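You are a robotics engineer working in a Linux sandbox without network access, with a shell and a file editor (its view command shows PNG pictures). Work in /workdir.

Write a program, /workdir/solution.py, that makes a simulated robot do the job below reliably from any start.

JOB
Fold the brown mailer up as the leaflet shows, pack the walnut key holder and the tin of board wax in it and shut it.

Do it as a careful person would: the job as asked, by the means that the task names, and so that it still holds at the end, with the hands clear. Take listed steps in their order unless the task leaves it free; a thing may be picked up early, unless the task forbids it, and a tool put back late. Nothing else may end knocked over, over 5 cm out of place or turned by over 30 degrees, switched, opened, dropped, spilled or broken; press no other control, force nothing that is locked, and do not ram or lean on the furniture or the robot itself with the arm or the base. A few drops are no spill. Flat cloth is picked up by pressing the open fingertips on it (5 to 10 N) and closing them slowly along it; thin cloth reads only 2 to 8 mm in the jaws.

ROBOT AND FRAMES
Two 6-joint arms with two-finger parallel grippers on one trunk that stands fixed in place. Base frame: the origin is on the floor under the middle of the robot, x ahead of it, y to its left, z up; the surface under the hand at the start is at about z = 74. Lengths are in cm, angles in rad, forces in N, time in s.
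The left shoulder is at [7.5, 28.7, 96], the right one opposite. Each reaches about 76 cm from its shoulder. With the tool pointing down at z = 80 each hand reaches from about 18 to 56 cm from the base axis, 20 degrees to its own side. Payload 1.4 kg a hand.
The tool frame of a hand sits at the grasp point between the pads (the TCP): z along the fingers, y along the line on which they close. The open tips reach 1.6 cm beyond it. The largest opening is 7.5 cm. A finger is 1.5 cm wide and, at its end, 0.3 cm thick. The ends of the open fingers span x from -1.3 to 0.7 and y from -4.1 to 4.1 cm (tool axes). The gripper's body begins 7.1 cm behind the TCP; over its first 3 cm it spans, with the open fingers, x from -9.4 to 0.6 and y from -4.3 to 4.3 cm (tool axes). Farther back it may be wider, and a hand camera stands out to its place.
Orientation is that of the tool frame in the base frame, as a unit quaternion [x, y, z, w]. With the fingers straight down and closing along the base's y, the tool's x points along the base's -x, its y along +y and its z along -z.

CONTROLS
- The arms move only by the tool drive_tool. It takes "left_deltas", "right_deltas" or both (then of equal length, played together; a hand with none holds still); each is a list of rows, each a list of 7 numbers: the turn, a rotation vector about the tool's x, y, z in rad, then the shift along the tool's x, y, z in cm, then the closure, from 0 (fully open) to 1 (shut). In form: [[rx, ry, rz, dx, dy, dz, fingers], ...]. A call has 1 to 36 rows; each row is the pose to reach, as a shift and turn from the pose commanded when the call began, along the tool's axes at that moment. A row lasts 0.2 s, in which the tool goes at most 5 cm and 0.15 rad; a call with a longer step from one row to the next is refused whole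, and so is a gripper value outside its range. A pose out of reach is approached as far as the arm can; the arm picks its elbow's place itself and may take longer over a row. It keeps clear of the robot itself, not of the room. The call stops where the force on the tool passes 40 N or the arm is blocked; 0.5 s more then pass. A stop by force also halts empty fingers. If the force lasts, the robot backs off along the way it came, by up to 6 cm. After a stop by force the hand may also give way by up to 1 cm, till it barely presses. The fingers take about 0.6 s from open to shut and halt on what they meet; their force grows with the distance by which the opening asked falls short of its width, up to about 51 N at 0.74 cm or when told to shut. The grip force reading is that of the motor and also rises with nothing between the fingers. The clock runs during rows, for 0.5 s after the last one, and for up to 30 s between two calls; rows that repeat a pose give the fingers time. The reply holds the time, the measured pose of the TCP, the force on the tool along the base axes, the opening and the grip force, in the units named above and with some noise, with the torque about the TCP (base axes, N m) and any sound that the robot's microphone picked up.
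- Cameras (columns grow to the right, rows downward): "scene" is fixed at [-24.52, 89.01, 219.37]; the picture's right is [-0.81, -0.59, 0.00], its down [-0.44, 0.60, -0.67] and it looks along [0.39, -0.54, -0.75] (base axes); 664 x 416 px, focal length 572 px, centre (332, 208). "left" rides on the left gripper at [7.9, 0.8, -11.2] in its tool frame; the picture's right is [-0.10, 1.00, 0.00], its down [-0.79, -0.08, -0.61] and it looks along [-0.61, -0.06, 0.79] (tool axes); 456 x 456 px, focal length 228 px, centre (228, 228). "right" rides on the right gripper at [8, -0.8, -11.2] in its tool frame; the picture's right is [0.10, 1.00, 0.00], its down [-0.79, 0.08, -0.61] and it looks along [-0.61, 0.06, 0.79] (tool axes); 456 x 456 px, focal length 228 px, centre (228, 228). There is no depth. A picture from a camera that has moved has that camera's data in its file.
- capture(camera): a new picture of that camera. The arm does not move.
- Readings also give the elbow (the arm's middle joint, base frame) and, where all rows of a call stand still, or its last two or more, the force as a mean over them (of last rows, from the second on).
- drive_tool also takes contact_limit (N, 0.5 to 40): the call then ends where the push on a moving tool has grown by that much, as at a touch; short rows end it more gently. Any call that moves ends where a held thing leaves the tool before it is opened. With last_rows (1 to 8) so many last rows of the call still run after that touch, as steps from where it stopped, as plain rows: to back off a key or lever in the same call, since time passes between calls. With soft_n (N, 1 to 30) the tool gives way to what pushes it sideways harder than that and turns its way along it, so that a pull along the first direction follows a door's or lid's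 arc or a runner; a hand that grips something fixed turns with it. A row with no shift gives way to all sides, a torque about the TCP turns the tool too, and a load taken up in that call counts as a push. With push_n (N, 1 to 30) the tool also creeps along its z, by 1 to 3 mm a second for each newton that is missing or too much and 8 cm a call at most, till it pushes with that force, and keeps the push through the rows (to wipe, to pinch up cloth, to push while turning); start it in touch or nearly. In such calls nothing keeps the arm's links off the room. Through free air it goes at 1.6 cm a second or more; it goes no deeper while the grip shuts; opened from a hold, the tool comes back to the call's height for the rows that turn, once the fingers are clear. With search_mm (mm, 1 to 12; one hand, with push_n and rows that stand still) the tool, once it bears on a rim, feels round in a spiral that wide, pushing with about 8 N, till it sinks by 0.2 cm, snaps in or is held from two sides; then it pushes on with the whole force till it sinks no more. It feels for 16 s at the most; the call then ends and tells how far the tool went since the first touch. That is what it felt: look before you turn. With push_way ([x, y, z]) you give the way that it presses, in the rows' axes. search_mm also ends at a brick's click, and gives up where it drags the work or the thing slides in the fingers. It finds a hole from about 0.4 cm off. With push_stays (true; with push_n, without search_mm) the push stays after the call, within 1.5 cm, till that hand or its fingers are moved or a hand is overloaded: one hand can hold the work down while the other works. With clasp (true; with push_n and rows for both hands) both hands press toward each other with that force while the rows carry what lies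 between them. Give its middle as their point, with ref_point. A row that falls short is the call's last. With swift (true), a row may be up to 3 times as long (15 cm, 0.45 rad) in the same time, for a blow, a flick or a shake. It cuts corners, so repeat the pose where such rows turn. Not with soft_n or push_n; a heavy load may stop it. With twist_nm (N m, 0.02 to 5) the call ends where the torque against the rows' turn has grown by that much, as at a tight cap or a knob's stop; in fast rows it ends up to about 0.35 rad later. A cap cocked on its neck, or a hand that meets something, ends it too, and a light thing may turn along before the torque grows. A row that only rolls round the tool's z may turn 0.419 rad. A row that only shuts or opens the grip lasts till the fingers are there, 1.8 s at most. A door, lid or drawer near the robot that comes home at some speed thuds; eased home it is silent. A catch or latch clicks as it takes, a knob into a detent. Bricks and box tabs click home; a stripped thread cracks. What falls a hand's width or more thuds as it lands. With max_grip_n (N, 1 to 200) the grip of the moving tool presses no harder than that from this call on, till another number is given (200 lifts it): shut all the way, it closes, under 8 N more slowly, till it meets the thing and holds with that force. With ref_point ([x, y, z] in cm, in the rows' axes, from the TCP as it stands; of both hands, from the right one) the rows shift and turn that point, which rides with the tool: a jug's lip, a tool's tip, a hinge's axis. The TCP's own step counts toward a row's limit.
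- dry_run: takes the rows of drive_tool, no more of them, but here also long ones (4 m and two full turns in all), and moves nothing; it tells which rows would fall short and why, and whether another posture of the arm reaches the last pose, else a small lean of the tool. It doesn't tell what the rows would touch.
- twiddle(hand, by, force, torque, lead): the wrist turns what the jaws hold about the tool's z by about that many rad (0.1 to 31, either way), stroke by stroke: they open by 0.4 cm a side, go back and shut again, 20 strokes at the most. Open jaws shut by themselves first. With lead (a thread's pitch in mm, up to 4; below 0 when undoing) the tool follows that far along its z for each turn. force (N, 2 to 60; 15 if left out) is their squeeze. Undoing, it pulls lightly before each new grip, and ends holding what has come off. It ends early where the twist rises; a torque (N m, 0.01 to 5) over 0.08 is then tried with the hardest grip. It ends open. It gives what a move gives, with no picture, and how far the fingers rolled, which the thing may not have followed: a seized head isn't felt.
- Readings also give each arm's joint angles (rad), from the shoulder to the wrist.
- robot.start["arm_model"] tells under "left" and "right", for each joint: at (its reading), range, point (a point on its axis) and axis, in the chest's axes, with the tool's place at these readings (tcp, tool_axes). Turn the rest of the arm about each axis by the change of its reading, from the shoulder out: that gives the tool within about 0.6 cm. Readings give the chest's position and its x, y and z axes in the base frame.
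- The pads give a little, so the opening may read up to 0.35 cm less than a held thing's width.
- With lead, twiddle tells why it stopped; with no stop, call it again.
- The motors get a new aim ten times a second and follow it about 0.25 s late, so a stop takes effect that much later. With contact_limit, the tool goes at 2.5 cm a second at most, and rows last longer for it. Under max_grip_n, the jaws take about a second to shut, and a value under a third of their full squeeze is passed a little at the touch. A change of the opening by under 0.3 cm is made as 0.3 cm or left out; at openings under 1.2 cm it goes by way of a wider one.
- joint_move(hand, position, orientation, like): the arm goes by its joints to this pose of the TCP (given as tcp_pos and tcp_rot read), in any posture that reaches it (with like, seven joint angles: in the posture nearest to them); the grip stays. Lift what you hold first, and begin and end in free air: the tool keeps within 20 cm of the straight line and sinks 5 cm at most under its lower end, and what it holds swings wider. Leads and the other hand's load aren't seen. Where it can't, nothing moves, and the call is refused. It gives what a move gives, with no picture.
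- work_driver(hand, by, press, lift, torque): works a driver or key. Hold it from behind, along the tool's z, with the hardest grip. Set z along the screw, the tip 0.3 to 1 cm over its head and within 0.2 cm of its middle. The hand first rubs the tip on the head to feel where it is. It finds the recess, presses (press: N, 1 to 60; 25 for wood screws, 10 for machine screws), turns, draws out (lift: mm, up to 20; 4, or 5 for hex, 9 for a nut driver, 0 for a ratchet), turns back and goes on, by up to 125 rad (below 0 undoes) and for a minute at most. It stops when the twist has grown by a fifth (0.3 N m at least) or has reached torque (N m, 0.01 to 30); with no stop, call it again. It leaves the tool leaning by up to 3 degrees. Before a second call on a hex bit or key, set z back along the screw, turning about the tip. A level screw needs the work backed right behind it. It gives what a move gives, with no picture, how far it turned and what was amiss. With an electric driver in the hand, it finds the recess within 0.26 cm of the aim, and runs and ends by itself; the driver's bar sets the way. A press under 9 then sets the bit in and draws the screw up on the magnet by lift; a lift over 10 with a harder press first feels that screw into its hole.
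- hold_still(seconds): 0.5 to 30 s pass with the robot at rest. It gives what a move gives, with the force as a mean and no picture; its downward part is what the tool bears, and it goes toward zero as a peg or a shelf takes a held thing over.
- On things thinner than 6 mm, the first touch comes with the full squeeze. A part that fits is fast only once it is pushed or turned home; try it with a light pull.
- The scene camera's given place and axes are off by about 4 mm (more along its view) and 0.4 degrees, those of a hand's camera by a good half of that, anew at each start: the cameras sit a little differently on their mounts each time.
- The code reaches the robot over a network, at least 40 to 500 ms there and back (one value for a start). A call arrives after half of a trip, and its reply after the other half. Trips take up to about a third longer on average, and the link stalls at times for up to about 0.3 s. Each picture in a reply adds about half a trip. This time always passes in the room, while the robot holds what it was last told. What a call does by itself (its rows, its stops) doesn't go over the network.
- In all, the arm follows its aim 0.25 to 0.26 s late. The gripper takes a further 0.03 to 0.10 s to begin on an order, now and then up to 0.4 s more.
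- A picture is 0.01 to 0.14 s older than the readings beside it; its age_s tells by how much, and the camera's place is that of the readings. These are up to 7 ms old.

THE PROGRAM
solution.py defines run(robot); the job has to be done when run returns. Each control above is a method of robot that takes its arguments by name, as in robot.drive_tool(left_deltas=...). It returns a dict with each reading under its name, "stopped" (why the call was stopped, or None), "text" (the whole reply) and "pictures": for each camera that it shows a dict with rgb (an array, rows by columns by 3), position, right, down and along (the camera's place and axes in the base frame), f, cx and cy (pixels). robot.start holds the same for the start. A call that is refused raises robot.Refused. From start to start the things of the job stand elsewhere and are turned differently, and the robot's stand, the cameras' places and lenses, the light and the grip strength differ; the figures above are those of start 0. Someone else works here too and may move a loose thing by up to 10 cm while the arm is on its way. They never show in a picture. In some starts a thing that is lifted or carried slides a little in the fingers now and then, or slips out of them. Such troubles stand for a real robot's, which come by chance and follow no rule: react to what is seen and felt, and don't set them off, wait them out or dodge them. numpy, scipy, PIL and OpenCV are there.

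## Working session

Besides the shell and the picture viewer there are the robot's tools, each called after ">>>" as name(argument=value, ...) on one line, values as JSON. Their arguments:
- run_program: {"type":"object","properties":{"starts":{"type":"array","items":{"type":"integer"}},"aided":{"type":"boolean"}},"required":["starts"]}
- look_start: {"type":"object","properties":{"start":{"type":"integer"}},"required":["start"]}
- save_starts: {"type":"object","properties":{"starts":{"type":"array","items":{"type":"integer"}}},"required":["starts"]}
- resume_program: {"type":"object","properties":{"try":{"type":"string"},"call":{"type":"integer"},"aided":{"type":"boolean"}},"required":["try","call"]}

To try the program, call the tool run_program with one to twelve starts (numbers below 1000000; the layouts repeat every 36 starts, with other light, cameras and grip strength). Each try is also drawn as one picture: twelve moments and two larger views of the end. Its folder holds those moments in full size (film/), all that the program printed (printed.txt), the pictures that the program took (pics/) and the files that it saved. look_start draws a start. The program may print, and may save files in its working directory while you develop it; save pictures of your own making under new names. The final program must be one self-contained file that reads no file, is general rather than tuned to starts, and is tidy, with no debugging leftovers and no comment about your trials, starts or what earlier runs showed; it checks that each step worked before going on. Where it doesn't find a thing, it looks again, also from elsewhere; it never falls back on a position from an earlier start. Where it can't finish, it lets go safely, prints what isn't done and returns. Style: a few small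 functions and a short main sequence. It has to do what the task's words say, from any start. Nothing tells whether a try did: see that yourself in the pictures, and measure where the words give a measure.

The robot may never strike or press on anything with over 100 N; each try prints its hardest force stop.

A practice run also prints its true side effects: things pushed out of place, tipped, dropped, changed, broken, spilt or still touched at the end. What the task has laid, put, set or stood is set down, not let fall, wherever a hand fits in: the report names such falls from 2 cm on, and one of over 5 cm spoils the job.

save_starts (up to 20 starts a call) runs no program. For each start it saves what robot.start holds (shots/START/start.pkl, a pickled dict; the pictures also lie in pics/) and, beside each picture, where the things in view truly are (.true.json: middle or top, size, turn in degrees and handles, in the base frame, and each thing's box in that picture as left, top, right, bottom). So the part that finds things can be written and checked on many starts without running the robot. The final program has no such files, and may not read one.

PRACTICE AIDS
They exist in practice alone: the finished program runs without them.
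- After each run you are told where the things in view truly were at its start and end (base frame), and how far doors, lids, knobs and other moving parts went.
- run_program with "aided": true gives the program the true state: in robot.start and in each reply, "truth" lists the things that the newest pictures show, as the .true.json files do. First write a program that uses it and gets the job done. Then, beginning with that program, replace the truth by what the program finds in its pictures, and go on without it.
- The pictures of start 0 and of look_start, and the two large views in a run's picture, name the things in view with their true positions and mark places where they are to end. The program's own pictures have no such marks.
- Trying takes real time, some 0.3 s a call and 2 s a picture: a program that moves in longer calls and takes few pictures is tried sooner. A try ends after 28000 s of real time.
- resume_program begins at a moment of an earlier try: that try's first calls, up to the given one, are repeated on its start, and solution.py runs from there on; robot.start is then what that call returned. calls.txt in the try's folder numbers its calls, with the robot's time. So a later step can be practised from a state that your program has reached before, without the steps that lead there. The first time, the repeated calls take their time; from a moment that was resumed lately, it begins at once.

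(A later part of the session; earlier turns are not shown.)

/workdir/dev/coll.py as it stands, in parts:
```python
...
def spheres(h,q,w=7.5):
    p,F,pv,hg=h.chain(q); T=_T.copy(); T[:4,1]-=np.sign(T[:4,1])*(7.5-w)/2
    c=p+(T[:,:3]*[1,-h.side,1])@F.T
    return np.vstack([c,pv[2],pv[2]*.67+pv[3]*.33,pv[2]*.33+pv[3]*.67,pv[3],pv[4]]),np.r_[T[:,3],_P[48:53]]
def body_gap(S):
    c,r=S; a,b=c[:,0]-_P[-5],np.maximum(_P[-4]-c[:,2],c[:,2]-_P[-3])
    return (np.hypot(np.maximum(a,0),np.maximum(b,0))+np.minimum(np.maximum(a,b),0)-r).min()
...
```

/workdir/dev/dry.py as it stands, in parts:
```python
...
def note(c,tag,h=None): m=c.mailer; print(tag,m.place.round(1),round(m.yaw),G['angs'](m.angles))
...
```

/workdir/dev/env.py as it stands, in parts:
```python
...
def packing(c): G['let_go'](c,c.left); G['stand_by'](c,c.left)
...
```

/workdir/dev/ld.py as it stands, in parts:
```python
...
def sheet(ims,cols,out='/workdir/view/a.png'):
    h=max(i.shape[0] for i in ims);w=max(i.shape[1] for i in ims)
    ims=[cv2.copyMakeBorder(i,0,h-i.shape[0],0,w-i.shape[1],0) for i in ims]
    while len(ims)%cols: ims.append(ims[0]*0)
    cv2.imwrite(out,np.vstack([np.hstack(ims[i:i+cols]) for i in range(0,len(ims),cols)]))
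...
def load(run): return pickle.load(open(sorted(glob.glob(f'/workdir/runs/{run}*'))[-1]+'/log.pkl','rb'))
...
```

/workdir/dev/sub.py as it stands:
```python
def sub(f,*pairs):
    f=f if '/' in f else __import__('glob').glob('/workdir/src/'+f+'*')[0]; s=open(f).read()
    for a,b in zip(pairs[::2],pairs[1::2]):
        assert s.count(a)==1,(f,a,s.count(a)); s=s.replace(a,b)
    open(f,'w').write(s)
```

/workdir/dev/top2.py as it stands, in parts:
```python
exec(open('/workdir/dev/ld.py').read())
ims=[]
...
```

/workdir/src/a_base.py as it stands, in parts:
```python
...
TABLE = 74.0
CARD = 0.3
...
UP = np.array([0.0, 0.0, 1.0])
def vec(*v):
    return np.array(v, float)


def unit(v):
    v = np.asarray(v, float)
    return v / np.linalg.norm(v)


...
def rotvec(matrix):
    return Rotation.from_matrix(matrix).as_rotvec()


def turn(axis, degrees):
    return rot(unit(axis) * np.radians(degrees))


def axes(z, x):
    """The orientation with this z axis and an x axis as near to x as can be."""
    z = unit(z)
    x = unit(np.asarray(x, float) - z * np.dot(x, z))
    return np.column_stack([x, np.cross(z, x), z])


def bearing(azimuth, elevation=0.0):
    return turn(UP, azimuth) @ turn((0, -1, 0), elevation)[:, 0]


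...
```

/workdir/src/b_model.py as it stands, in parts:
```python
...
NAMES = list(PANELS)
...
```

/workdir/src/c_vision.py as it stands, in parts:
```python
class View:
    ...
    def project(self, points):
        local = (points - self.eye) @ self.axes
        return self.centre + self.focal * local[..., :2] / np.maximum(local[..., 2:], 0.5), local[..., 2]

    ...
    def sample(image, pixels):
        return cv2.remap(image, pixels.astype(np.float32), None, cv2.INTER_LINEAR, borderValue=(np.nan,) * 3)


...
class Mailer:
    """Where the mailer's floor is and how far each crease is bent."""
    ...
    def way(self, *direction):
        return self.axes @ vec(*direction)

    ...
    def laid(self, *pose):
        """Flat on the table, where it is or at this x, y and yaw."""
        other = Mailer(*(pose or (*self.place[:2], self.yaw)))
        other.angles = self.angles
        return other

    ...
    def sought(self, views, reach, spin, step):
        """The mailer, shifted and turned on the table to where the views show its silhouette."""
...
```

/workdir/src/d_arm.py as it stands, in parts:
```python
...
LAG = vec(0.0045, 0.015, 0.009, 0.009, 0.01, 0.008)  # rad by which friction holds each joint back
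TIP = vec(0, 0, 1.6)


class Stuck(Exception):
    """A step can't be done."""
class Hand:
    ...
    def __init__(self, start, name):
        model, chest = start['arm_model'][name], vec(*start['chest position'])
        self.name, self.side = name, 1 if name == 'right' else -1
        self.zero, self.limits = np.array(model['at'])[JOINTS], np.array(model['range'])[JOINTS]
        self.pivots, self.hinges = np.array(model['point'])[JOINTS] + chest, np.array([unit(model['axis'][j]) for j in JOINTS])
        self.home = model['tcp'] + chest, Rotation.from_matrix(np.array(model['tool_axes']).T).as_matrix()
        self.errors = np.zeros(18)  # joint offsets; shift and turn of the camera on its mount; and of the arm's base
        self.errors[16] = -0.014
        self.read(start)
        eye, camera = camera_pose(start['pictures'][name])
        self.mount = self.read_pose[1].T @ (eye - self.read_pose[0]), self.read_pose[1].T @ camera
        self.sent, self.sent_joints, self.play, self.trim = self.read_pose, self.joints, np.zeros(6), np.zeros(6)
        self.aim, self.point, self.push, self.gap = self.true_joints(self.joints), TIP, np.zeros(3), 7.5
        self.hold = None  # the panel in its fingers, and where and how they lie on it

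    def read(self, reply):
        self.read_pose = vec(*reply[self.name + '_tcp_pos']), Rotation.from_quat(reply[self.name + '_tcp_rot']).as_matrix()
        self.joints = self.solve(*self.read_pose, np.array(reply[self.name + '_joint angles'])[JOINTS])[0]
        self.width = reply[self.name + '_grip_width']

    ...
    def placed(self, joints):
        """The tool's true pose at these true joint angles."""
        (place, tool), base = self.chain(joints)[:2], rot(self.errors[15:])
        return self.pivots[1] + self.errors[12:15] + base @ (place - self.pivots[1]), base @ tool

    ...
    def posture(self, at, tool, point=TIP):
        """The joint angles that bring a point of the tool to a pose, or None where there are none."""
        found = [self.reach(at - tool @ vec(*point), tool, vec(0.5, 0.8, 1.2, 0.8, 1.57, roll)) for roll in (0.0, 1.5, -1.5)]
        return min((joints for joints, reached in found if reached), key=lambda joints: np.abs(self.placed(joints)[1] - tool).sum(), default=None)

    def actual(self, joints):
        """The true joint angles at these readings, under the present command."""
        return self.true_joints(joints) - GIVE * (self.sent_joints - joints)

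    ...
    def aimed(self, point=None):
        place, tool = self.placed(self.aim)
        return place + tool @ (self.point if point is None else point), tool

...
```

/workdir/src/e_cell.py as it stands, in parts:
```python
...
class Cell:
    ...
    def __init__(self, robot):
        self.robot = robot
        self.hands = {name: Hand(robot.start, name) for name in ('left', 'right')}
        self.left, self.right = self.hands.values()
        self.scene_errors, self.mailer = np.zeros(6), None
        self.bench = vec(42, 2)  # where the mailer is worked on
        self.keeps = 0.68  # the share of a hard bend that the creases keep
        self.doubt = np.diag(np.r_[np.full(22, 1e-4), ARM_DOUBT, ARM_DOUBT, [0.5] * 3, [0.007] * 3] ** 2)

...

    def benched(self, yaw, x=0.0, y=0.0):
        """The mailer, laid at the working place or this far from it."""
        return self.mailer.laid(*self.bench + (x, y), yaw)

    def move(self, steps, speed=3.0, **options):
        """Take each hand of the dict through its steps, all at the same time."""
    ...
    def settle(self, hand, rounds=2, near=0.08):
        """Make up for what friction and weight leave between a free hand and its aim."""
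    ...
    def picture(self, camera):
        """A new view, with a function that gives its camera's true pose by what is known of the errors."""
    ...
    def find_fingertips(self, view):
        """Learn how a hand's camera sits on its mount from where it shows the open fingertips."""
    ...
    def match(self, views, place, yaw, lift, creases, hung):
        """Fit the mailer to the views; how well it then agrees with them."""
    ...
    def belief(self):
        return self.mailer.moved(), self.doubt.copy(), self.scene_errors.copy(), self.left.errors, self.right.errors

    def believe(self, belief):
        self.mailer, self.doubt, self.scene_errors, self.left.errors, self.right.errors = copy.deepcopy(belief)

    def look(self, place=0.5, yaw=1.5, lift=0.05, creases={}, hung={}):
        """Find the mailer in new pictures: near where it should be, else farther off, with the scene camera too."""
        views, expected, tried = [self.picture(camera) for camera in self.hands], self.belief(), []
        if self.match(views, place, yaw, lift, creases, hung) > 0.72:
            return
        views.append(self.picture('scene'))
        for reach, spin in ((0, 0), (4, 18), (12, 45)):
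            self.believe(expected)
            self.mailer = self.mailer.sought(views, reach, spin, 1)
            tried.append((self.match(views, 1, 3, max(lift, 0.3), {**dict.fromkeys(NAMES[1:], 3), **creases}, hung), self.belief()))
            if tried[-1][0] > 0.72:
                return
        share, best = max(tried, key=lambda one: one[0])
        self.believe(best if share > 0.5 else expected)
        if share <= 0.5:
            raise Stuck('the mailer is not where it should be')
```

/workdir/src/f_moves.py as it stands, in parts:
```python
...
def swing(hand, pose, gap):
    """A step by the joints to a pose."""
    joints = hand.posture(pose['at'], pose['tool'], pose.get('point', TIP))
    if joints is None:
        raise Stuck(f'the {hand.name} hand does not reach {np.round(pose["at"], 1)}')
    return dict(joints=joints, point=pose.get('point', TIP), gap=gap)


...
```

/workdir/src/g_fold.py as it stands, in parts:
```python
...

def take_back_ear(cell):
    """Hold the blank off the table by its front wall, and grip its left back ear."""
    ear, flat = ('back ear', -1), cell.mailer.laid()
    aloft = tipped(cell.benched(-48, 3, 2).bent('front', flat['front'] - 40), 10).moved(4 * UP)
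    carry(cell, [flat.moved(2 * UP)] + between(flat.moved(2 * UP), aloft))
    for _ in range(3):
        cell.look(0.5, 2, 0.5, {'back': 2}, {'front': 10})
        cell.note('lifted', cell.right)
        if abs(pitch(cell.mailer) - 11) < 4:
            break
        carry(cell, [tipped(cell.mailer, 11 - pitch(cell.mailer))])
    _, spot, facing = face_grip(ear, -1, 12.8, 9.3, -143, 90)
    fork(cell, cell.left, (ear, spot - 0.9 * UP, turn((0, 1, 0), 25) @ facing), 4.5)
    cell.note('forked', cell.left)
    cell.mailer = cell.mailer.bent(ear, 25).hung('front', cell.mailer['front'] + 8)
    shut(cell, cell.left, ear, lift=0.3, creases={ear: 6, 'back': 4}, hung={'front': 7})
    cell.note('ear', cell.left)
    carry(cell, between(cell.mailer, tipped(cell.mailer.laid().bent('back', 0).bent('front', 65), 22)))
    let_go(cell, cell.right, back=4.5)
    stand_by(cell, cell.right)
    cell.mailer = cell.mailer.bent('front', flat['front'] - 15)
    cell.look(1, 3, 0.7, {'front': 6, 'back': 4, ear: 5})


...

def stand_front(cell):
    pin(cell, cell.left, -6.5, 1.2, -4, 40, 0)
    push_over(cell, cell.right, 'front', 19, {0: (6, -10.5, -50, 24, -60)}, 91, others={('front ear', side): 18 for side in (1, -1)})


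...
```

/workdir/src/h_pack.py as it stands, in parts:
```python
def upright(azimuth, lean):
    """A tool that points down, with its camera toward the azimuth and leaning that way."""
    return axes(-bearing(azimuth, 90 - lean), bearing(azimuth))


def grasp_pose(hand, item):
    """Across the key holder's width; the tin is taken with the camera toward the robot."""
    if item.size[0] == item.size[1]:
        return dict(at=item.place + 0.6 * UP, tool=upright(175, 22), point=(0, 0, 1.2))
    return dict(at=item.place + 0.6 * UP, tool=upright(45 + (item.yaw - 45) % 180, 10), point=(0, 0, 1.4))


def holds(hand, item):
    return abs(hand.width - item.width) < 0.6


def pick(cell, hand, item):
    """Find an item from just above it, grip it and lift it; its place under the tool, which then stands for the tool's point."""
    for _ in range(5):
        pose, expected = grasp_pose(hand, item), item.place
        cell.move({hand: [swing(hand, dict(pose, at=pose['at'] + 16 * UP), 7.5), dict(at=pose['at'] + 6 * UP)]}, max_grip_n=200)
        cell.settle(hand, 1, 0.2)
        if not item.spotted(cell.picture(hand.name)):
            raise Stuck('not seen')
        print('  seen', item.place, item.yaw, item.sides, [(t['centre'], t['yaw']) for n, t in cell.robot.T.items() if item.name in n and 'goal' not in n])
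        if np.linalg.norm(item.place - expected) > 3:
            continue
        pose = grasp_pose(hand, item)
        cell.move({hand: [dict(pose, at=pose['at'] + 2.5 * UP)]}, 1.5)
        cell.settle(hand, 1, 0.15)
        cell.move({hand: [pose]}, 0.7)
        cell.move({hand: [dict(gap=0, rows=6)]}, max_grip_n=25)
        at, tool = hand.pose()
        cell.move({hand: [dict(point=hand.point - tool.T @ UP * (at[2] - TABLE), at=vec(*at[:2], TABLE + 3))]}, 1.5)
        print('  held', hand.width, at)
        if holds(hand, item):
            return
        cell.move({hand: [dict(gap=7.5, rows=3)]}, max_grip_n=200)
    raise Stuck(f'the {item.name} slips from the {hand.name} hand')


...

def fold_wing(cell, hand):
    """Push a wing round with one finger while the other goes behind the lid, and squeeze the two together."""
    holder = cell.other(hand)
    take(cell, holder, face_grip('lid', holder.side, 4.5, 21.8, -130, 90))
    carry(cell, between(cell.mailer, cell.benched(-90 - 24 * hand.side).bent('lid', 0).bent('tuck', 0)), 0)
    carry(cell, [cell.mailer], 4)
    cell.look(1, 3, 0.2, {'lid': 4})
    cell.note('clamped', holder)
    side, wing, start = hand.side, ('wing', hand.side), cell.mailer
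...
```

```bash
cd /workdir; cat > dev/envp.py <<'E'
exec(open('/workdir/dev/ld.py').read())
R=pickle.load(open(f'/tmp/env_{sys.argv[1]}.pkl','rb')); bx,by=map(float,sys.argv[1].split('_')); ims=[]
for g in [('pinch','scoop','front'),('hold','take_back_ear','back'),('stand_front','swap','ears_l','swap2','ears_r'),('swap3','raise_l','roll_l','seat_l','swap4','raise_r','roll_r','seat_r'),('wing_r','wing_l'),('tuck','lid')]:
    P=np.vstack([R[k] for k in g if k in R] or [np.zeros((1,3))])-(bx,by,74); P=P[np.argsort(-P[:,2])]; im=np.full((300,480,3),255,np.uint8)
    for x,y,z in P[P[:,2]<38]:
        cv2.circle(im,(int(240-5*y),int(190-5*x)),3,(0,0,255) if z<3.5 else (0,160,255) if z<12 else (0,200,0) if z<24 else (255,200,150),-1)
    for k in range(-40,41,10): cv2.line(im,(240-5*k,0),(240-5*k,300),(90,90,90),1+(k==0)); cv2.line(im,(0,190-5*k),(480,190-5*k),(90,90,90),1+(k==0))
    cv2.putText(im,g[0],(3,14),0,.5,(0,0,0),1); ims.append(im)
sheet(ims,3)
E
python3 dev/envp.py 42_8
```

```text
(no output)
```

View /workdir/view/a.png

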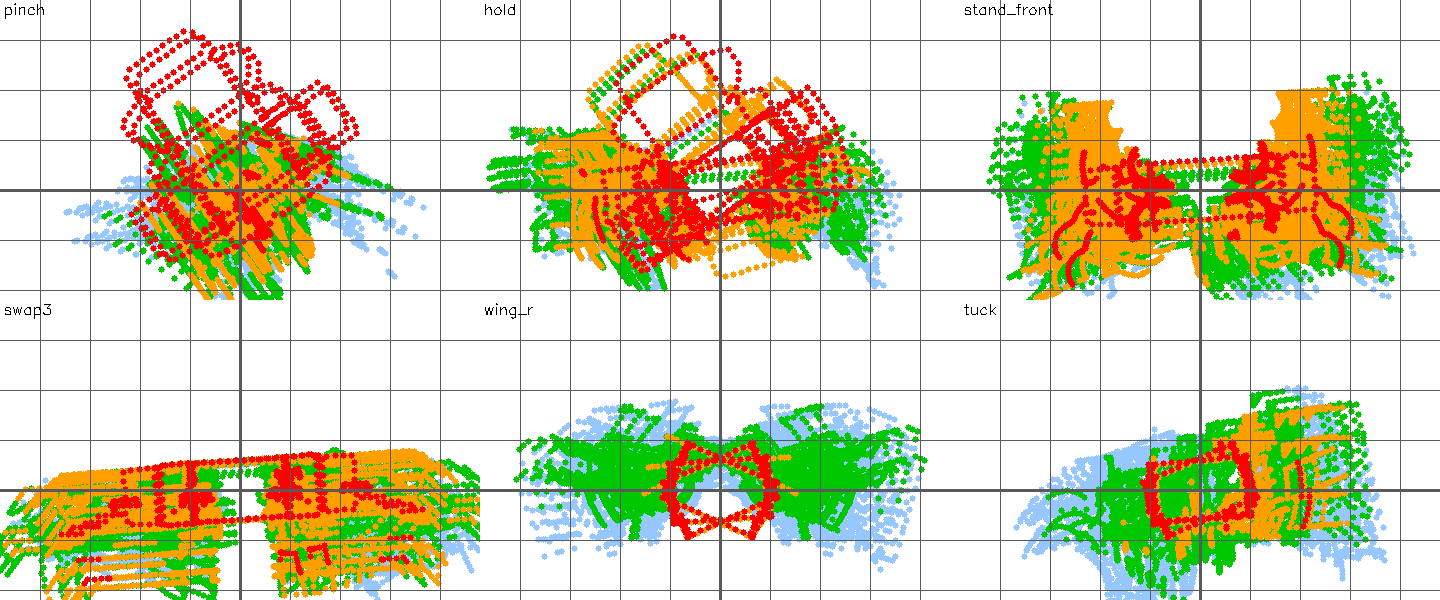

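```bash
cd /workdir; cat > dev/stands.py <<'E'
STANDS={0:(66,-24,65,-60),1:(67.7,-15,74.7,-57),2:(64.7,-1.3,58.7,-43),3:(73,-9,63,-51),4:(52.7,-19.7,56,-60),5:(47.7,-14,53.7,-56.7),6:(62.3,5.7,56.7,-36.7),7:(50,-25,56,-60),8:(60.7,-16,67,-60),9:(67,-15,77,-60),10:(64.3,-22.7,72,-60),11:(61.7,-12,59.7,-54.7),12:(75.7,-4.7,71,-47),13:(62,-21.7,58,-60),14:(56.7,-14,65.7,-60),15:(66.7,-11.7,57,-53),16:(67.3,-24,65,-60),17:(62.3,-8.3,59.7,-51.7),18:(70,-7,77,-49),19:(67.3,-7.7,66,-50),20:(68.3,-20,68,-60),21:(66.3,-31.7,66,-60),22:(67.7,-21,60,-60),23:(56.7,-27,56,-60),24:(72,-22.7,75,-60),25:(62.3,-21.7,70,-60),26:(67,-7.3,63.7,-50),27:(65,-7.7,54.7,-49),28:(61,-10,71,-51),29:(50,-25,60,-60),30:(61.7,-5.7,56.7,-48),31:(64.3,-6.7,64.6,-49),32:(72.3,-10.7,72.6,-53),33:(59.3,-9.3,51.7,-50.7),34:(73,-27,73,-60),35:(72.7,1,66.7,-42)}
def stand_gap(P,s):
    a=np.array(STANDS[s][:2]); d=unit(np.array(STANDS[s][2:])-a); n=vec(-d[1],d[0]); q=P[:,:2]-a; t,b,z=q@d,q@n,P[:,2]-74
    e=np.stack([-t,t-42.5,(-b+.61*z)*.854,(b-31+.61*z)*.854,z-26],1)
    return np.where((e>0).any(1),np.linalg.norm(e.clip(0),axis=1),e.max(1)).min()
E
cat > dev/envs.py <<'E'
exec(open('/workdir/dev/ld.py').read()); exec(open('/workdir/dev/stands.py').read())
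R=pickle.load(open(f'/tmp/env_42_8.pkl','rb'))
GR={'front':('pinch','scoop','front'),'back':('hold','take_back_ear','back'),'sf':('stand_front','swap','ears_l'),'earR':('swap2','ears_r'),'sideL':('swap3','raise_l','roll_l','seat_l'),'sideR':('swap4','raise_r','roll_r','seat_r'),'wR':('wing_r',),'wL':('wing_l',),'tuck':('tuck',),'lid':('lid',)}
for bx,by,dy in [(42,8,0),(40,14,0),(40,18,0),(40,14,-15),(40,14,-30),(40,6,-30)]:
    print('--',bx,by,dy)
    for g,ks in GR.items():
        if dy and g in('front','back','sf','wL','wR','tuck'): continue
        P=np.vstack([R[k] for k in ks])-(42,8,0); P=P[P[:,2]<103][::2]@turn(UP,dy).T+(bx,by,0)
        G={s:stand_gap(P,s) for s in STANDS}; b=' '.join(f'{s}:{v:.0f}' for s,v in sorted(G.items(),key=lambda x:x[1]) if v<2)
        if b: print('  ',g,b)
E
python3 dev/envs.py
```

```text
-- 42 8 0
   front 6:-2 5:-2 30:-2 33:-1 28:-0 17:-0 2:0 14:1 31:1 11:1 27:1
   back 5:-3 6:-2 33:-1 30:-1 28:-0 17:-0 14:1 2:1 11:1 31:2 27:2
   sf 5:-0
   earR 5:-6 4:-1 29:-1 7:-1 14:-1 33:1 6:2
   sideL 5:-0
   sideR 5:-0
   lid 5:-3 29:0 4:1 7:1
-- 40 14 0
   front 6:0
   back 6:1
   earR 5:-4 7:2 29:2
   lid 5:-1
-- 40 18 0
   front 6:0
   back 6:1
   earR 5:-1
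   lid 5:0
-- 40 14 -15
   earR 5:-0
-- 40 14 -30
-- 40 6 -30
```

```bash
cd /workdir; cat > dev/envs2.py <<'E'
exec(open('/workdir/dev/ld.py').read()); exec(open('/workdir/dev/stands.py').read())
R=pickle.load(open(f'/tmp/env_42_8.pkl','rb'))
def env(ks,x,y,d): P=np.vstack([R[k] for k in ks])-(42,8,0); return P[P[:,2]<103][::3]@turn(UP,d).T+(x,y,0)
for y,d in((4,0),(8,-15),(10,-15),(10,-25)):
    for g in(('wing_r','wing_l'),('tuck',),('lid',)):
        G={s:stand_gap(env(g,40,y,d),s) for s in STANDS}; print(y,d,g,' '.join(f'{s}:{v:.0f}' for s,v in sorted(G.items(),key=lambda x:x[1]) if v<2.5))
for s,(a,b,c,d) in STANDS.items():
    line=np.linspace((a,b),(c,d),40); out=[]
    for y in range(8,21,2):
        g=min(stand_gap(env(('pinch','scoop','front','hold','take_back_ear','back'),40,y,0),s),stand_gap(env(('swap2','ears_r'),40,y,-18),s)); out.append(f'{g:.0f}/{np.linalg.norm(line-(47,y-8),axis=1).min():.0f}')
    if int(out[0].split('/')[0])<4: print(s,*out)
E
python3 dev/envs2.py
```

```text
4 0 ('wing_r', 'wing_l') 
4 0 ('tuck',) 
4 0 ('lid',) 5:-3 29:1 7:1 4:2
8 -15 ('wing_r', 'wing_l') 
8 -15 ('tuck',) 
8 -15 ('lid',) 5:0
10 -15 ('wing_r', 'wing_l') 
10 -15 ('tuck',) 
10 -15 ('lid',) 5:2
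10 -25 ('wing_r', 'wing_l') 
10 -25 ('tuck',) 
10 -25 ('lid',) 
2 2/18 2/18 3/18 3/19 3/20 4/21 5/22
5 -2/14 -1/16 -0/18 1/20 1/22 2/24 3/26
6 -1/14 -0/15 -0/15 0/15 0/15 0/16 1/17
11 2/19 4/20 5/22 7/23 9/25 10/26 11/28
14 1/17 3/19 4/20 6/22 8/24 9/26 10/28
17 1/17 2/18 3/20 4/21 6/22 7/24 9/25
27 3/20 4/20 4/21 6/23 7/24 8/25 10/27
28 1/17 2/18 4/20 5/21 7/23 8/24 10/26
30 0/16 0/17 1/18 2/19 4/20 5/22 7/23
31 3/19 3/19 4/20 5/21 6/23 7/24 9/25
33 -0/15 1/17 2/18 4/20 5/21 6/23 8/25
```

```bash
cd /workdir; cat > src/c_wares.py <<'E'
CELL_SIZE = 0.2
TOP_VIEW = np.stack(np.meshgrid(np.arange(12, 80, CELL_SIZE), np.arange(-70, 80, CELL_SIZE), TABLE), -1)[:, :, 0]


class TableMap:
    """The table's near edge, and how far each place is from whatever is neither table nor card."""

    def __init__(self, views):
        tan = np.array([view.sample(view.tan, view.project(TOP_VIEW)[0]) for view in views])
        bare = np.sum(tan < 0.2, 0) > 0.15 * np.sum(~np.isnan(tan), 0)
        self.edge = TOP_VIEW[0, np.argmax(bare.mean(0) > 0.4), 0]
        top = (bare | (np.any(tan > 0.9, 0) & (np.abs(TOP_VIEW[..., 1] - 5) < 48) & (TOP_VIEW[..., 0] < self.edge + 30))) & (TOP_VIEW[..., 0] > self.edge)
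        self.room = cv2.distanceTransform(cv2.morphologyEx(np.uint8(top), cv2.MORPH_CLOSE, np.ones((41, 41))), cv2.DIST_L2, 5) * CELL_SIZE

    def nearest_free(self, wish, room):
        """The place nearest to the wish that has this much room around it."""
        cost = np.linalg.norm(TOP_VIEW[..., :2] - wish, axis=2) + 5 * (room - self.room).clip(0)
        return TOP_VIEW[np.unravel_index(cost.argmin(), cost.shape)]


class Item:
    """A thing to be packed: the size and height of its coloured patch, a test for that colour, and where it was seen."""

    def __init__(self, name, width, size, level, coloured):
        self.name, self.width, self.size, self.level, self.coloured = name, width, vec(*size), level, coloured
        self.round, self.place, self.yaw, self.packed = size[0] == size[1], None, 0.0, False

    def __str__(self):
        return self.name

    def spotted(self, view):
        """Take the item's place from the view, if that shows all of it."""
        red, green, blue = np.moveaxis(np.log(view.rgb + 4), 2, 0)
        warm, pink = red - blue, red + blue - 2 * green
        table = warm <= np.percentile(warm, 20)
        patch = self.coloured(warm - np.median(warm[table]), pink - np.median(pink[table])).astype(np.float32)
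        mask = np.uint8(view.sample(patch, view.project(TOP_VIEW + self.level * UP)[0]) > 0.5)
        mask = cv2.morphologyEx(cv2.morphologyEx(mask, cv2.MORPH_CLOSE, np.ones((7, 7))), cv2.MORPH_OPEN, np.ones((5, 5)))
        for outline in sorted(cv2.findContours(mask, cv2.RETR_EXTERNAL, cv2.CHAIN_APPROX_NONE)[0], key=cv2.contourArea, reverse=True):
            middle, sides, yaw = cv2.minAreaRect(TOP_VIEW[outline[:, 0, 1], outline[:, 0, 0], :2].astype(np.float32))
            excess = np.sort(sides)[::-1] - self.size
            if np.all((excess > -0.7) & (excess < 2.3)) and cv2.contourArea(outline) * CELL_SIZE ** 2 > 0.65 * np.prod(sides):
                self.place, self.yaw = vec(*middle, TABLE), yaw + 90 * (sides[0] < sides[1])
                return True
        return False


def wares():
    """The key holder by its red-brown wood, and the tin by its green label."""
    return (Item('key holder', 4.2, (12, 4.2), 0.9, lambda warm, pink: (warm > 0.35) & (pink > 0.03)),
            Item('tin', 5.4, (4.7, 4.7), 1.8, lambda warm, pink: (warm < 0.55) & (pink < -0.2)))
E
cat > dev/gr.py <<'E'
exec(open('/workdir/dev/ld.py').read()); exec(open('/workdir/dev/hull.py').read())
def opts(h,p,yaw,rnd):
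    out=[]
    for az in ((180,220,255) if rnd else (yaw%360,(yaw+180)%360)):
        row=''
        for lean in (-20,-8,10,22,34):
            tool=upright(az,lean); ok='+'
            for dz,pt in((.6,1.3),(6,1.3),(12,1.3)):
                q=h.posture(p+dz*UP,tool,vec(0,0,pt))
                if q is None or np.linalg.norm(rotvec(h.placed(q)[1]@tool.T))>(.04 if dz<1 else .2): ok='r' if dz<1 else 'h'; break
                if coll.body_gap(coll.spheres(h,q))<1: ok='b'; break
            row+=ok
        out.append(f'{az:.0f}:{row}')
    return ' '.join(out)
import json
for s in range(36):
    T={t['name']:t for f in glob.glob(f'shots/{s}/pics/*.true.json') for t in json.load(open(f))['things']}
    r=''
    for n,h in(('walnut key holder',HL),('tin of board wax',HR)):
        t=T[n]; p=vec(*t['centre'][:2],74); o=opts(h,p,t['yaw'],h is HR)
        if not re.search(r':..\+' if h is HL else r'180:...\+',o) or (h is HR and p[0]>54): r+=f' | {n[:3]} {p[0]:.0f},{p[1]:.0f} {o}'
    if r: print(s,r)
E
python3 dev/gr.py; python3 -c "
import numpy as np; P=np.load('/workdir/dev/coll.npy'); print(P[:48].reshape(-1,4).round(1).tolist(),P[48:].round(1))"
```

```text
1  | tin 60,-17 180:rrr++ 220:rrr++ 255:rrr++
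2  | wal 28,40 339:brrrr 159:++bbb
3  | tin 55,-18 180:rr+++ 220:rr+++ 255:r++++
4  | tin 27,-23 180:++bbb 220:+++bb 255:+++++
5  | wal 22,41 353:brrrr 173:+bbbb
13  | tin 27,-45 180:++bbb 220:+++bb 255:++++r
16  | tin 30,-30 180:++bbb 220:+++++ 255:+++++
17  | wal 28,39 195:++bbb 15:rrrrr | tin 31,-29 180:+++bb 220:+++++ 255:+++++
26  | wal 59,51 333:rrrrr 153:rrrh+ | tin 55,-20 180:rr+++ 220:rr+++ 255:r++++
29  | tin 28,-39 180:++bbb 220:++++b 255:+++++
30  | tin 31,-28 180:+++bb 220:+++++ 255:+++++
32  | tin 28,-7 180:++bbb 220:+++bb 255:+++++
33  | tin 24,-29 180:+bbbr 220:++bbr 255:++bbb
34  | tin 31,-37 180:+++bb 220:+++++ 255:+++++
[[0.4, 3.8, 1.8, 0.4], [-0.1, -3.8, 0.6, 1.0], [0.5, 4.7, -4.2, 1.1], [0.1, -5.2, -5.5, 1.3], [-6.2, 5.3, -8.8, 0.9], [-5.6, -6.1, -6.0, 0.8], [-9.1, 4.8, -5.7, 1.0], [-8.8, -5.2, -6.5, 1.0], [-5.5, -0.0, -14.0, 1.9], [8.8, 1.4, -11.5, 1.6], [4.2, -5.0, -13.4, -2.4], [-4.1, -0.1, -16.5, 3.3]] [ 6.4  3.7  4.4  5.   4.5 16.4 79.2 86.7 -0.6 -0.9]
```

```bash
cd /workdir; python3 - <<'E'
exec(open('dev/sub.py').read())
s=open('src/h_pack.py').read(); i=s.index('def fold_wing(')
open('src/i_lid.py','w').write(s[i:])
open('src/h_pack.py','w').write('''def upright(azimuth, lean):
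    """A tool that points down, with its camera toward the azimuth and leaning that way."""
    return axes(-bearing(azimuth, 90 - lean), bearing(azimuth))


def overview(hand, x, y):
    """A step to a pose from which the hand's camera sees the table ahead of x, and y out to its own side."""
    return swing(hand, dict(at=vec(x, -hand.side * y, TABLE + 21), tool=upright(180 + 20 * hand.side, 14)), 7.5)


def find(cell, hand, item):
    for x, y in ((28, 32), (38, 44), (28, 52), (24, 22), (42, 24), (28, 40)):
        cell.move({hand: [overview(hand, x, y)]}, max_grip_n=200)
        if item.spotted(cell.picture(hand.name)) or item.spotted(cell.picture('scene')):
            return
    raise Stuck(f'the {item} is not to be seen')


def grasp_pose(hand, item):
    """The first grasp across an item that the hand reaches clear of the trunk, and how far it leans."""
    ways = [(azimuth, 22) for azimuth in (180, 230, 280, 315)] if item.round else [(item.yaw + half, lean) for lean in (10, 22, 34, -8, -22) for half in (0, 180)]
    for slack in (0.04, 0.25):
        for azimuth, lean in ways:
            pose = dict(at=item.place + 0.6 * UP, tool=upright(azimuth, lean), point=(0, 0, 1.3))
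            if all(hand.fits(pose['at'] + height * UP, pose['tool'], slack + height / 60) for height in (0, 5, 10)):
                return pose, lean
    raise Stuck(f'the {item} is out of reach')


def pick(cell, hand, item):
    """Look at an item from just above, grip it and lift it a little. The tool's point then lies under it."""
    if item.place is None:
        find(cell, hand, item)
    for _ in range(4):
        hover = grasp_pose(hand, item)[0]
        cell.move({hand: [swing(hand, dict(hover, at=hover['at'] + 10 * UP), 7.5), dict(at=hover['at'] + 6 * UP)]}, max_grip_n=200)
        cell.settle(hand, 1, 0.2)
        if not item.spotted(cell.picture(hand.name)):
            find(cell, hand, item)
            continue
        pose, lean = grasp_pose(hand, item)
        cell.told('seen', item)
        if np.linalg.norm(pose['at'] - hover['at']) < 3 and np.linalg.norm(rotvec(pose['tool'] @ hover['tool'].T)) < 0.4:
            cell.move({hand: [dict(pose, at=pose['at'] + 2.5 * UP)]}, 1.5)
            cell.settle(hand, 1, 0.15)
            cell.move({hand: [pose]}, 0.7)
            cell.move({hand: [dict(gap=0, rows=6)]}, max_grip_n=25)
            at, tool = hand.pose()
            convey(cell, hand, item, [dict(point=hand.point - tool.T @ UP * (at[2] - TABLE), at=vec(*at[:2], TABLE + 2))], 1.5)
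            return lean
    raise Stuck(f'the {item} is not found again')


def convey(cell, hand, item, steps, speed=3.0):
    """Move with an item in the fingers, and check that it is still there."""
    cell.move({hand: steps}, speed)
    hand.load = item if abs(hand.width - item.width) < 0.6 else None
    if not hand.load:
        item.place = None
        raise Stuck(f'the {item} is not in the {hand.name} hand')


def put(cell, hand, rest, shove=0.0):
    """Lower the hand's load till it stands, slide it on by the shove, and let go."""
    item = hand.load
    convey(cell, hand, item, [dict(at=rest), dict(push=-2 * UP, rows=2), dict(at=rest + shove, rows=3)], 1)
    (at, tool), hand.load, item.place = hand.aimed(), None, rest + shove
    cell.move({hand: [dict(gap=item.width + 1.2, rows=4), dict(at=at - 11 * tool[:, 2])]}, 1.5, max_grip_n=200)
    hand.trim = np.zeros(6)


def in_the_way(cell, hand, item):
    """Whether an item lies within the blank's sweep, or too near the trunk to be gripped for packing."""
    sweep_reach = min(np.linalg.norm(item.place[:2] - middle) for middle in (cell.bench + (5, 2), cell.mailer.at(0, 5, 0)[:2] * cell.mailer.is_flat + 1e3 * (not cell.mailer.is_flat)))
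    return sweep_reach < 31 + item.size[0] / 2 or grasp_pose(hand, item)[1] < 0


def park(cell, hand, item):
    """Move an item out to the hand's side."""
    lean = pick(cell, hand, item)
    spot = cell.table.nearest_free(vec(max(cell.table.edge + 8, 35), cell.bench[1] - 42 * hand.side), 2 + item.size[0] / 2)
    convey(cell, hand, item, [dict(at=spot + 2.5 * UP, tool=upright(180 + 50 * item.round, lean))])
    cell.settle(hand, 1, 0.2)
    put(cell, hand, spot)
    item.yaw = 0


def pack(cell, hand, item):
    """Set the key holder along the back wall, or the tin before it, clear of where the tuck and the wings come down."""
    if item.place is not None and grasp_pose(hand, item)[1] < 0:
        park(cell, hand, item)
    lean, mailer = pick(cell, hand, item), cell.mailer
    v, shove = (-2.5, 0.9) if item.round else (3.0, 0)
    tool = upright(mailer.yaw - 90, lean) if item.round else turn(mailer.way(1, 0, 0), 17) @ upright(mailer.yaw + 180, lean)
    convey(cell, hand, item, [dict(at=mailer.at(21 * hand.side, -3, 3.5), tool=tool)])
    cell.look()
    convey(cell, hand, item, [dict(at=cell.mailer.at(u * hand.side, -3, 9.5)) for u in (19, 0)])
    cell.look()
    rest = cell.mailer.at(0, v, CARD / 2 + abs(tool[2, 1]) * item.width / 2)
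    convey(cell, hand, item, [dict(at=rest + cell.mailer.way(0, -v / 6, 6.5))], 1.5)
    cell.settle(hand, 1, 0.15)
    put(cell, hand, rest, cell.mailer.way(0, shove, 0))
    item.packed = True
''')
sub('h_',"""    sweep_reach = min(np.linalg.norm(item.place[:2] - middle) for middle in (cell.bench + (5, 2), cell.mailer.at(0, 5, 0)[:2] * cell.mailer.is_flat + 1e3 * (not cell.mailer.is_flat)))
    return sweep_reach < 31 + item.size[0] / 2 or grasp_pose(hand, item)[1] < 0
""","""    middles = np.linspace(cell.bench + (5, 2), cell.mailer.at(0, 5, 0)[:2], 5)
    return np.linalg.norm(item.place[:2] - middles, axis=1).min() < 28 + item.size[0] / 2
""",'''"""Whether an item lies within the blank's sweep, or too near the trunk to be gripped for packing."""''','''"""Whether an item lies where the blank sweeps as it is slid and folded."""''',"def in_the_way(cell, hand, item)","def in_the_way(cell, item)")
sub('d_',"""    def actual(self, joints):""",'''    def fits(self, at, tool, slack):
        """Whether the fingertips get to a pose, leaning by no more than the slack, with the hand clear of the trunk."""
        joints = self.posture(at, tool)
        if joints is None:
            return False
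        place, facing = self.placed(joints)
        x, _, z = (place + HAND_CORNERS @ facing.T).T
        return np.linalg.norm(rotvec(facing @ tool.T)) < slack and np.hypot((x - TRUNK[0]).clip(0), (z - TRUNK[1]).clip(0)).min() > 3.2

    def actual(self, joints):''',
"TIP = vec(0, 0, 1.6)\n","TIP = vec(0, 0, 1.6)\nHAND_CORNERS = vec((8.8, 0, -12), (0, 4.5, -5), (0, -4.5, -5), (-9, 4.5, -6), (-9, -4.5, -6), (-4, 0, -16))\nTRUNK = 16.4, 86.7  # x and z of the upper front edge of the plate that bears the arms\n",
"        self.hold = None  # the panel in its fingers, and where and how they lie on it\n","        self.hold = None  # the panel in its fingers, and where and how they lie on it\n        self.load = None  # or the item\n")
sub('e_',"self.scene_errors, self.mailer = np.zeros(6), None","self.scene_errors, self.mailer, self.table = np.zeros(6), None, None\n        self.wares = dict(zip(self.hands.values(), wares()))",
"        self.bench = vec(42, 2)  # where","        self.bench = vec(42, 8)  # where",
'''    def benched(self, yaw, x=0.0, y=0.0):
        """The mailer, laid at the working place or this far from it."""
        return self.mailer.laid(*self.bench + (x, y), yaw)
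''','''    def benched(self, yaw, ahead=0.0, y=None):
        """The mailer laid at the working place, or farther ahead, or at another y."""
        return self.mailer.laid(self.bench[0] + ahead, self.bench[1] if y is None else y, yaw)
''')
s=open('src/e_cell.py').read(); i=s.index('    def look(')
open('src/e_cell.py','w').write(s[:i]+'''    def best_match(self, views, guesses, *doubts):
        """Fit the mailer from one guess after the other, till it agrees well with the views."""
        expected, tried = self.belief(), []
        for guess in guesses:
            self.believe(expected)
            self.mailer = guess(self.mailer)
            tried.append((self.match(views, *doubts), self.belief()))
            if tried[-1][0] > 0.72:
                return
        share, best = max(tried, key=lambda one: one[0])
        self.believe(best if share > 0.5 else expected)
        if share <= 0.5:
            raise Stuck('the mailer is not to be seen where it should be')

    def search(self, views):
        """Find the mailer anywhere on the table, however it is turned."""
        guesses = [lambda mailer, some=some: mailer.laid(42, 6, 0).sought(some, 26, 180, 2).sought(some, 2, 6, 1) for some in [views] + [[view] for view in views]]
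        self.best_match(views, guesses, 2.5, 5, 0.05, {}, {})

    def look(self, place=0.5, yaw=1.5, lift=0.05, creases={}, hung={}):
        """Find the mailer in new pictures: near where it should be, else farther off, with the scene camera too."""
        views, expected = [self.picture(camera) for camera in self.hands], self.belief()
        if self.match(views, place, yaw, lift, creases, hung) <= 0.72:
            views.append(self.picture('scene'))
            self.believe(expected)
            guesses = [lambda mailer, far=far: mailer.sought(views, *far, 1) for far in ((0, 0), (4, 18), (12, 45))]
            self.best_match(views, guesses, 1, 3, max(lift, 0.3), {**dict.fromkeys(NAMES[1:], 3), **creases}, hung)
        if np.linalg.norm(self.mailer.place - expected[0].place) > 2.5 + 2 * place and not any(hand.hold for hand in self.hands.values()):
            raise Stuck('the mailer has moved')
        return views
''')
E
cat > src/j_job.py <<'E'
def survey(cell):
    """Find the blank, learn the arms' errors from several views of it, and choose a working place with room."""
    cell.move({hand: [overview(hand, 28, 28)] for hand in cell.hands.values()})
    views = [cell.picture(camera) for camera in (*cell.hands, 'scene')]
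    for view in views[:2]:
        cell.find_fingertips(view)
    cell.mailer = Mailer(0, 0, 0)
    cell.search(views)
    cell.note('found')
    middle = np.clip(cell.mailer.at(0, 3, 0)[1], -4, 12)
    for x, y, z, yaw, lean in ((36, 20, 94, 0, 20), (35, 14, 86, 50, 25), (39, 16, 88, -45, 30), (30, 18, 84, 0, 10)):
        cell.move({hand: [dict(at=vec(x, middle - hand.side * y, z), tool=turn((0, -1, 0), lean) @ turn((hand.side, 0, 0), 0.6 * lean) @ upright(180 + hand.side * yaw, 0))]
                   for hand in cell.hands.values()})
        views += cell.look(0.1, 0.3, 0.02)
        for view in views[-2:]:
            if view.camera != 'scene':
                cell.find_fingertips(view)
    for view in views:
        view.eye, view.axes, _ = view.locate()
    cell.table, x = TableMap(views), 0
    x = max(40, cell.table.edge + 12)
    cell.bench = vec(x, next((y for y in range(8, 18, 2) if cell.table.room_at(x + 7, y - 8, beyond=x + 5) > 21), 18))
    for item in cell.wares.values():
        any(map(item.spotted, views))
E
echo
```

```text
(no output)
```

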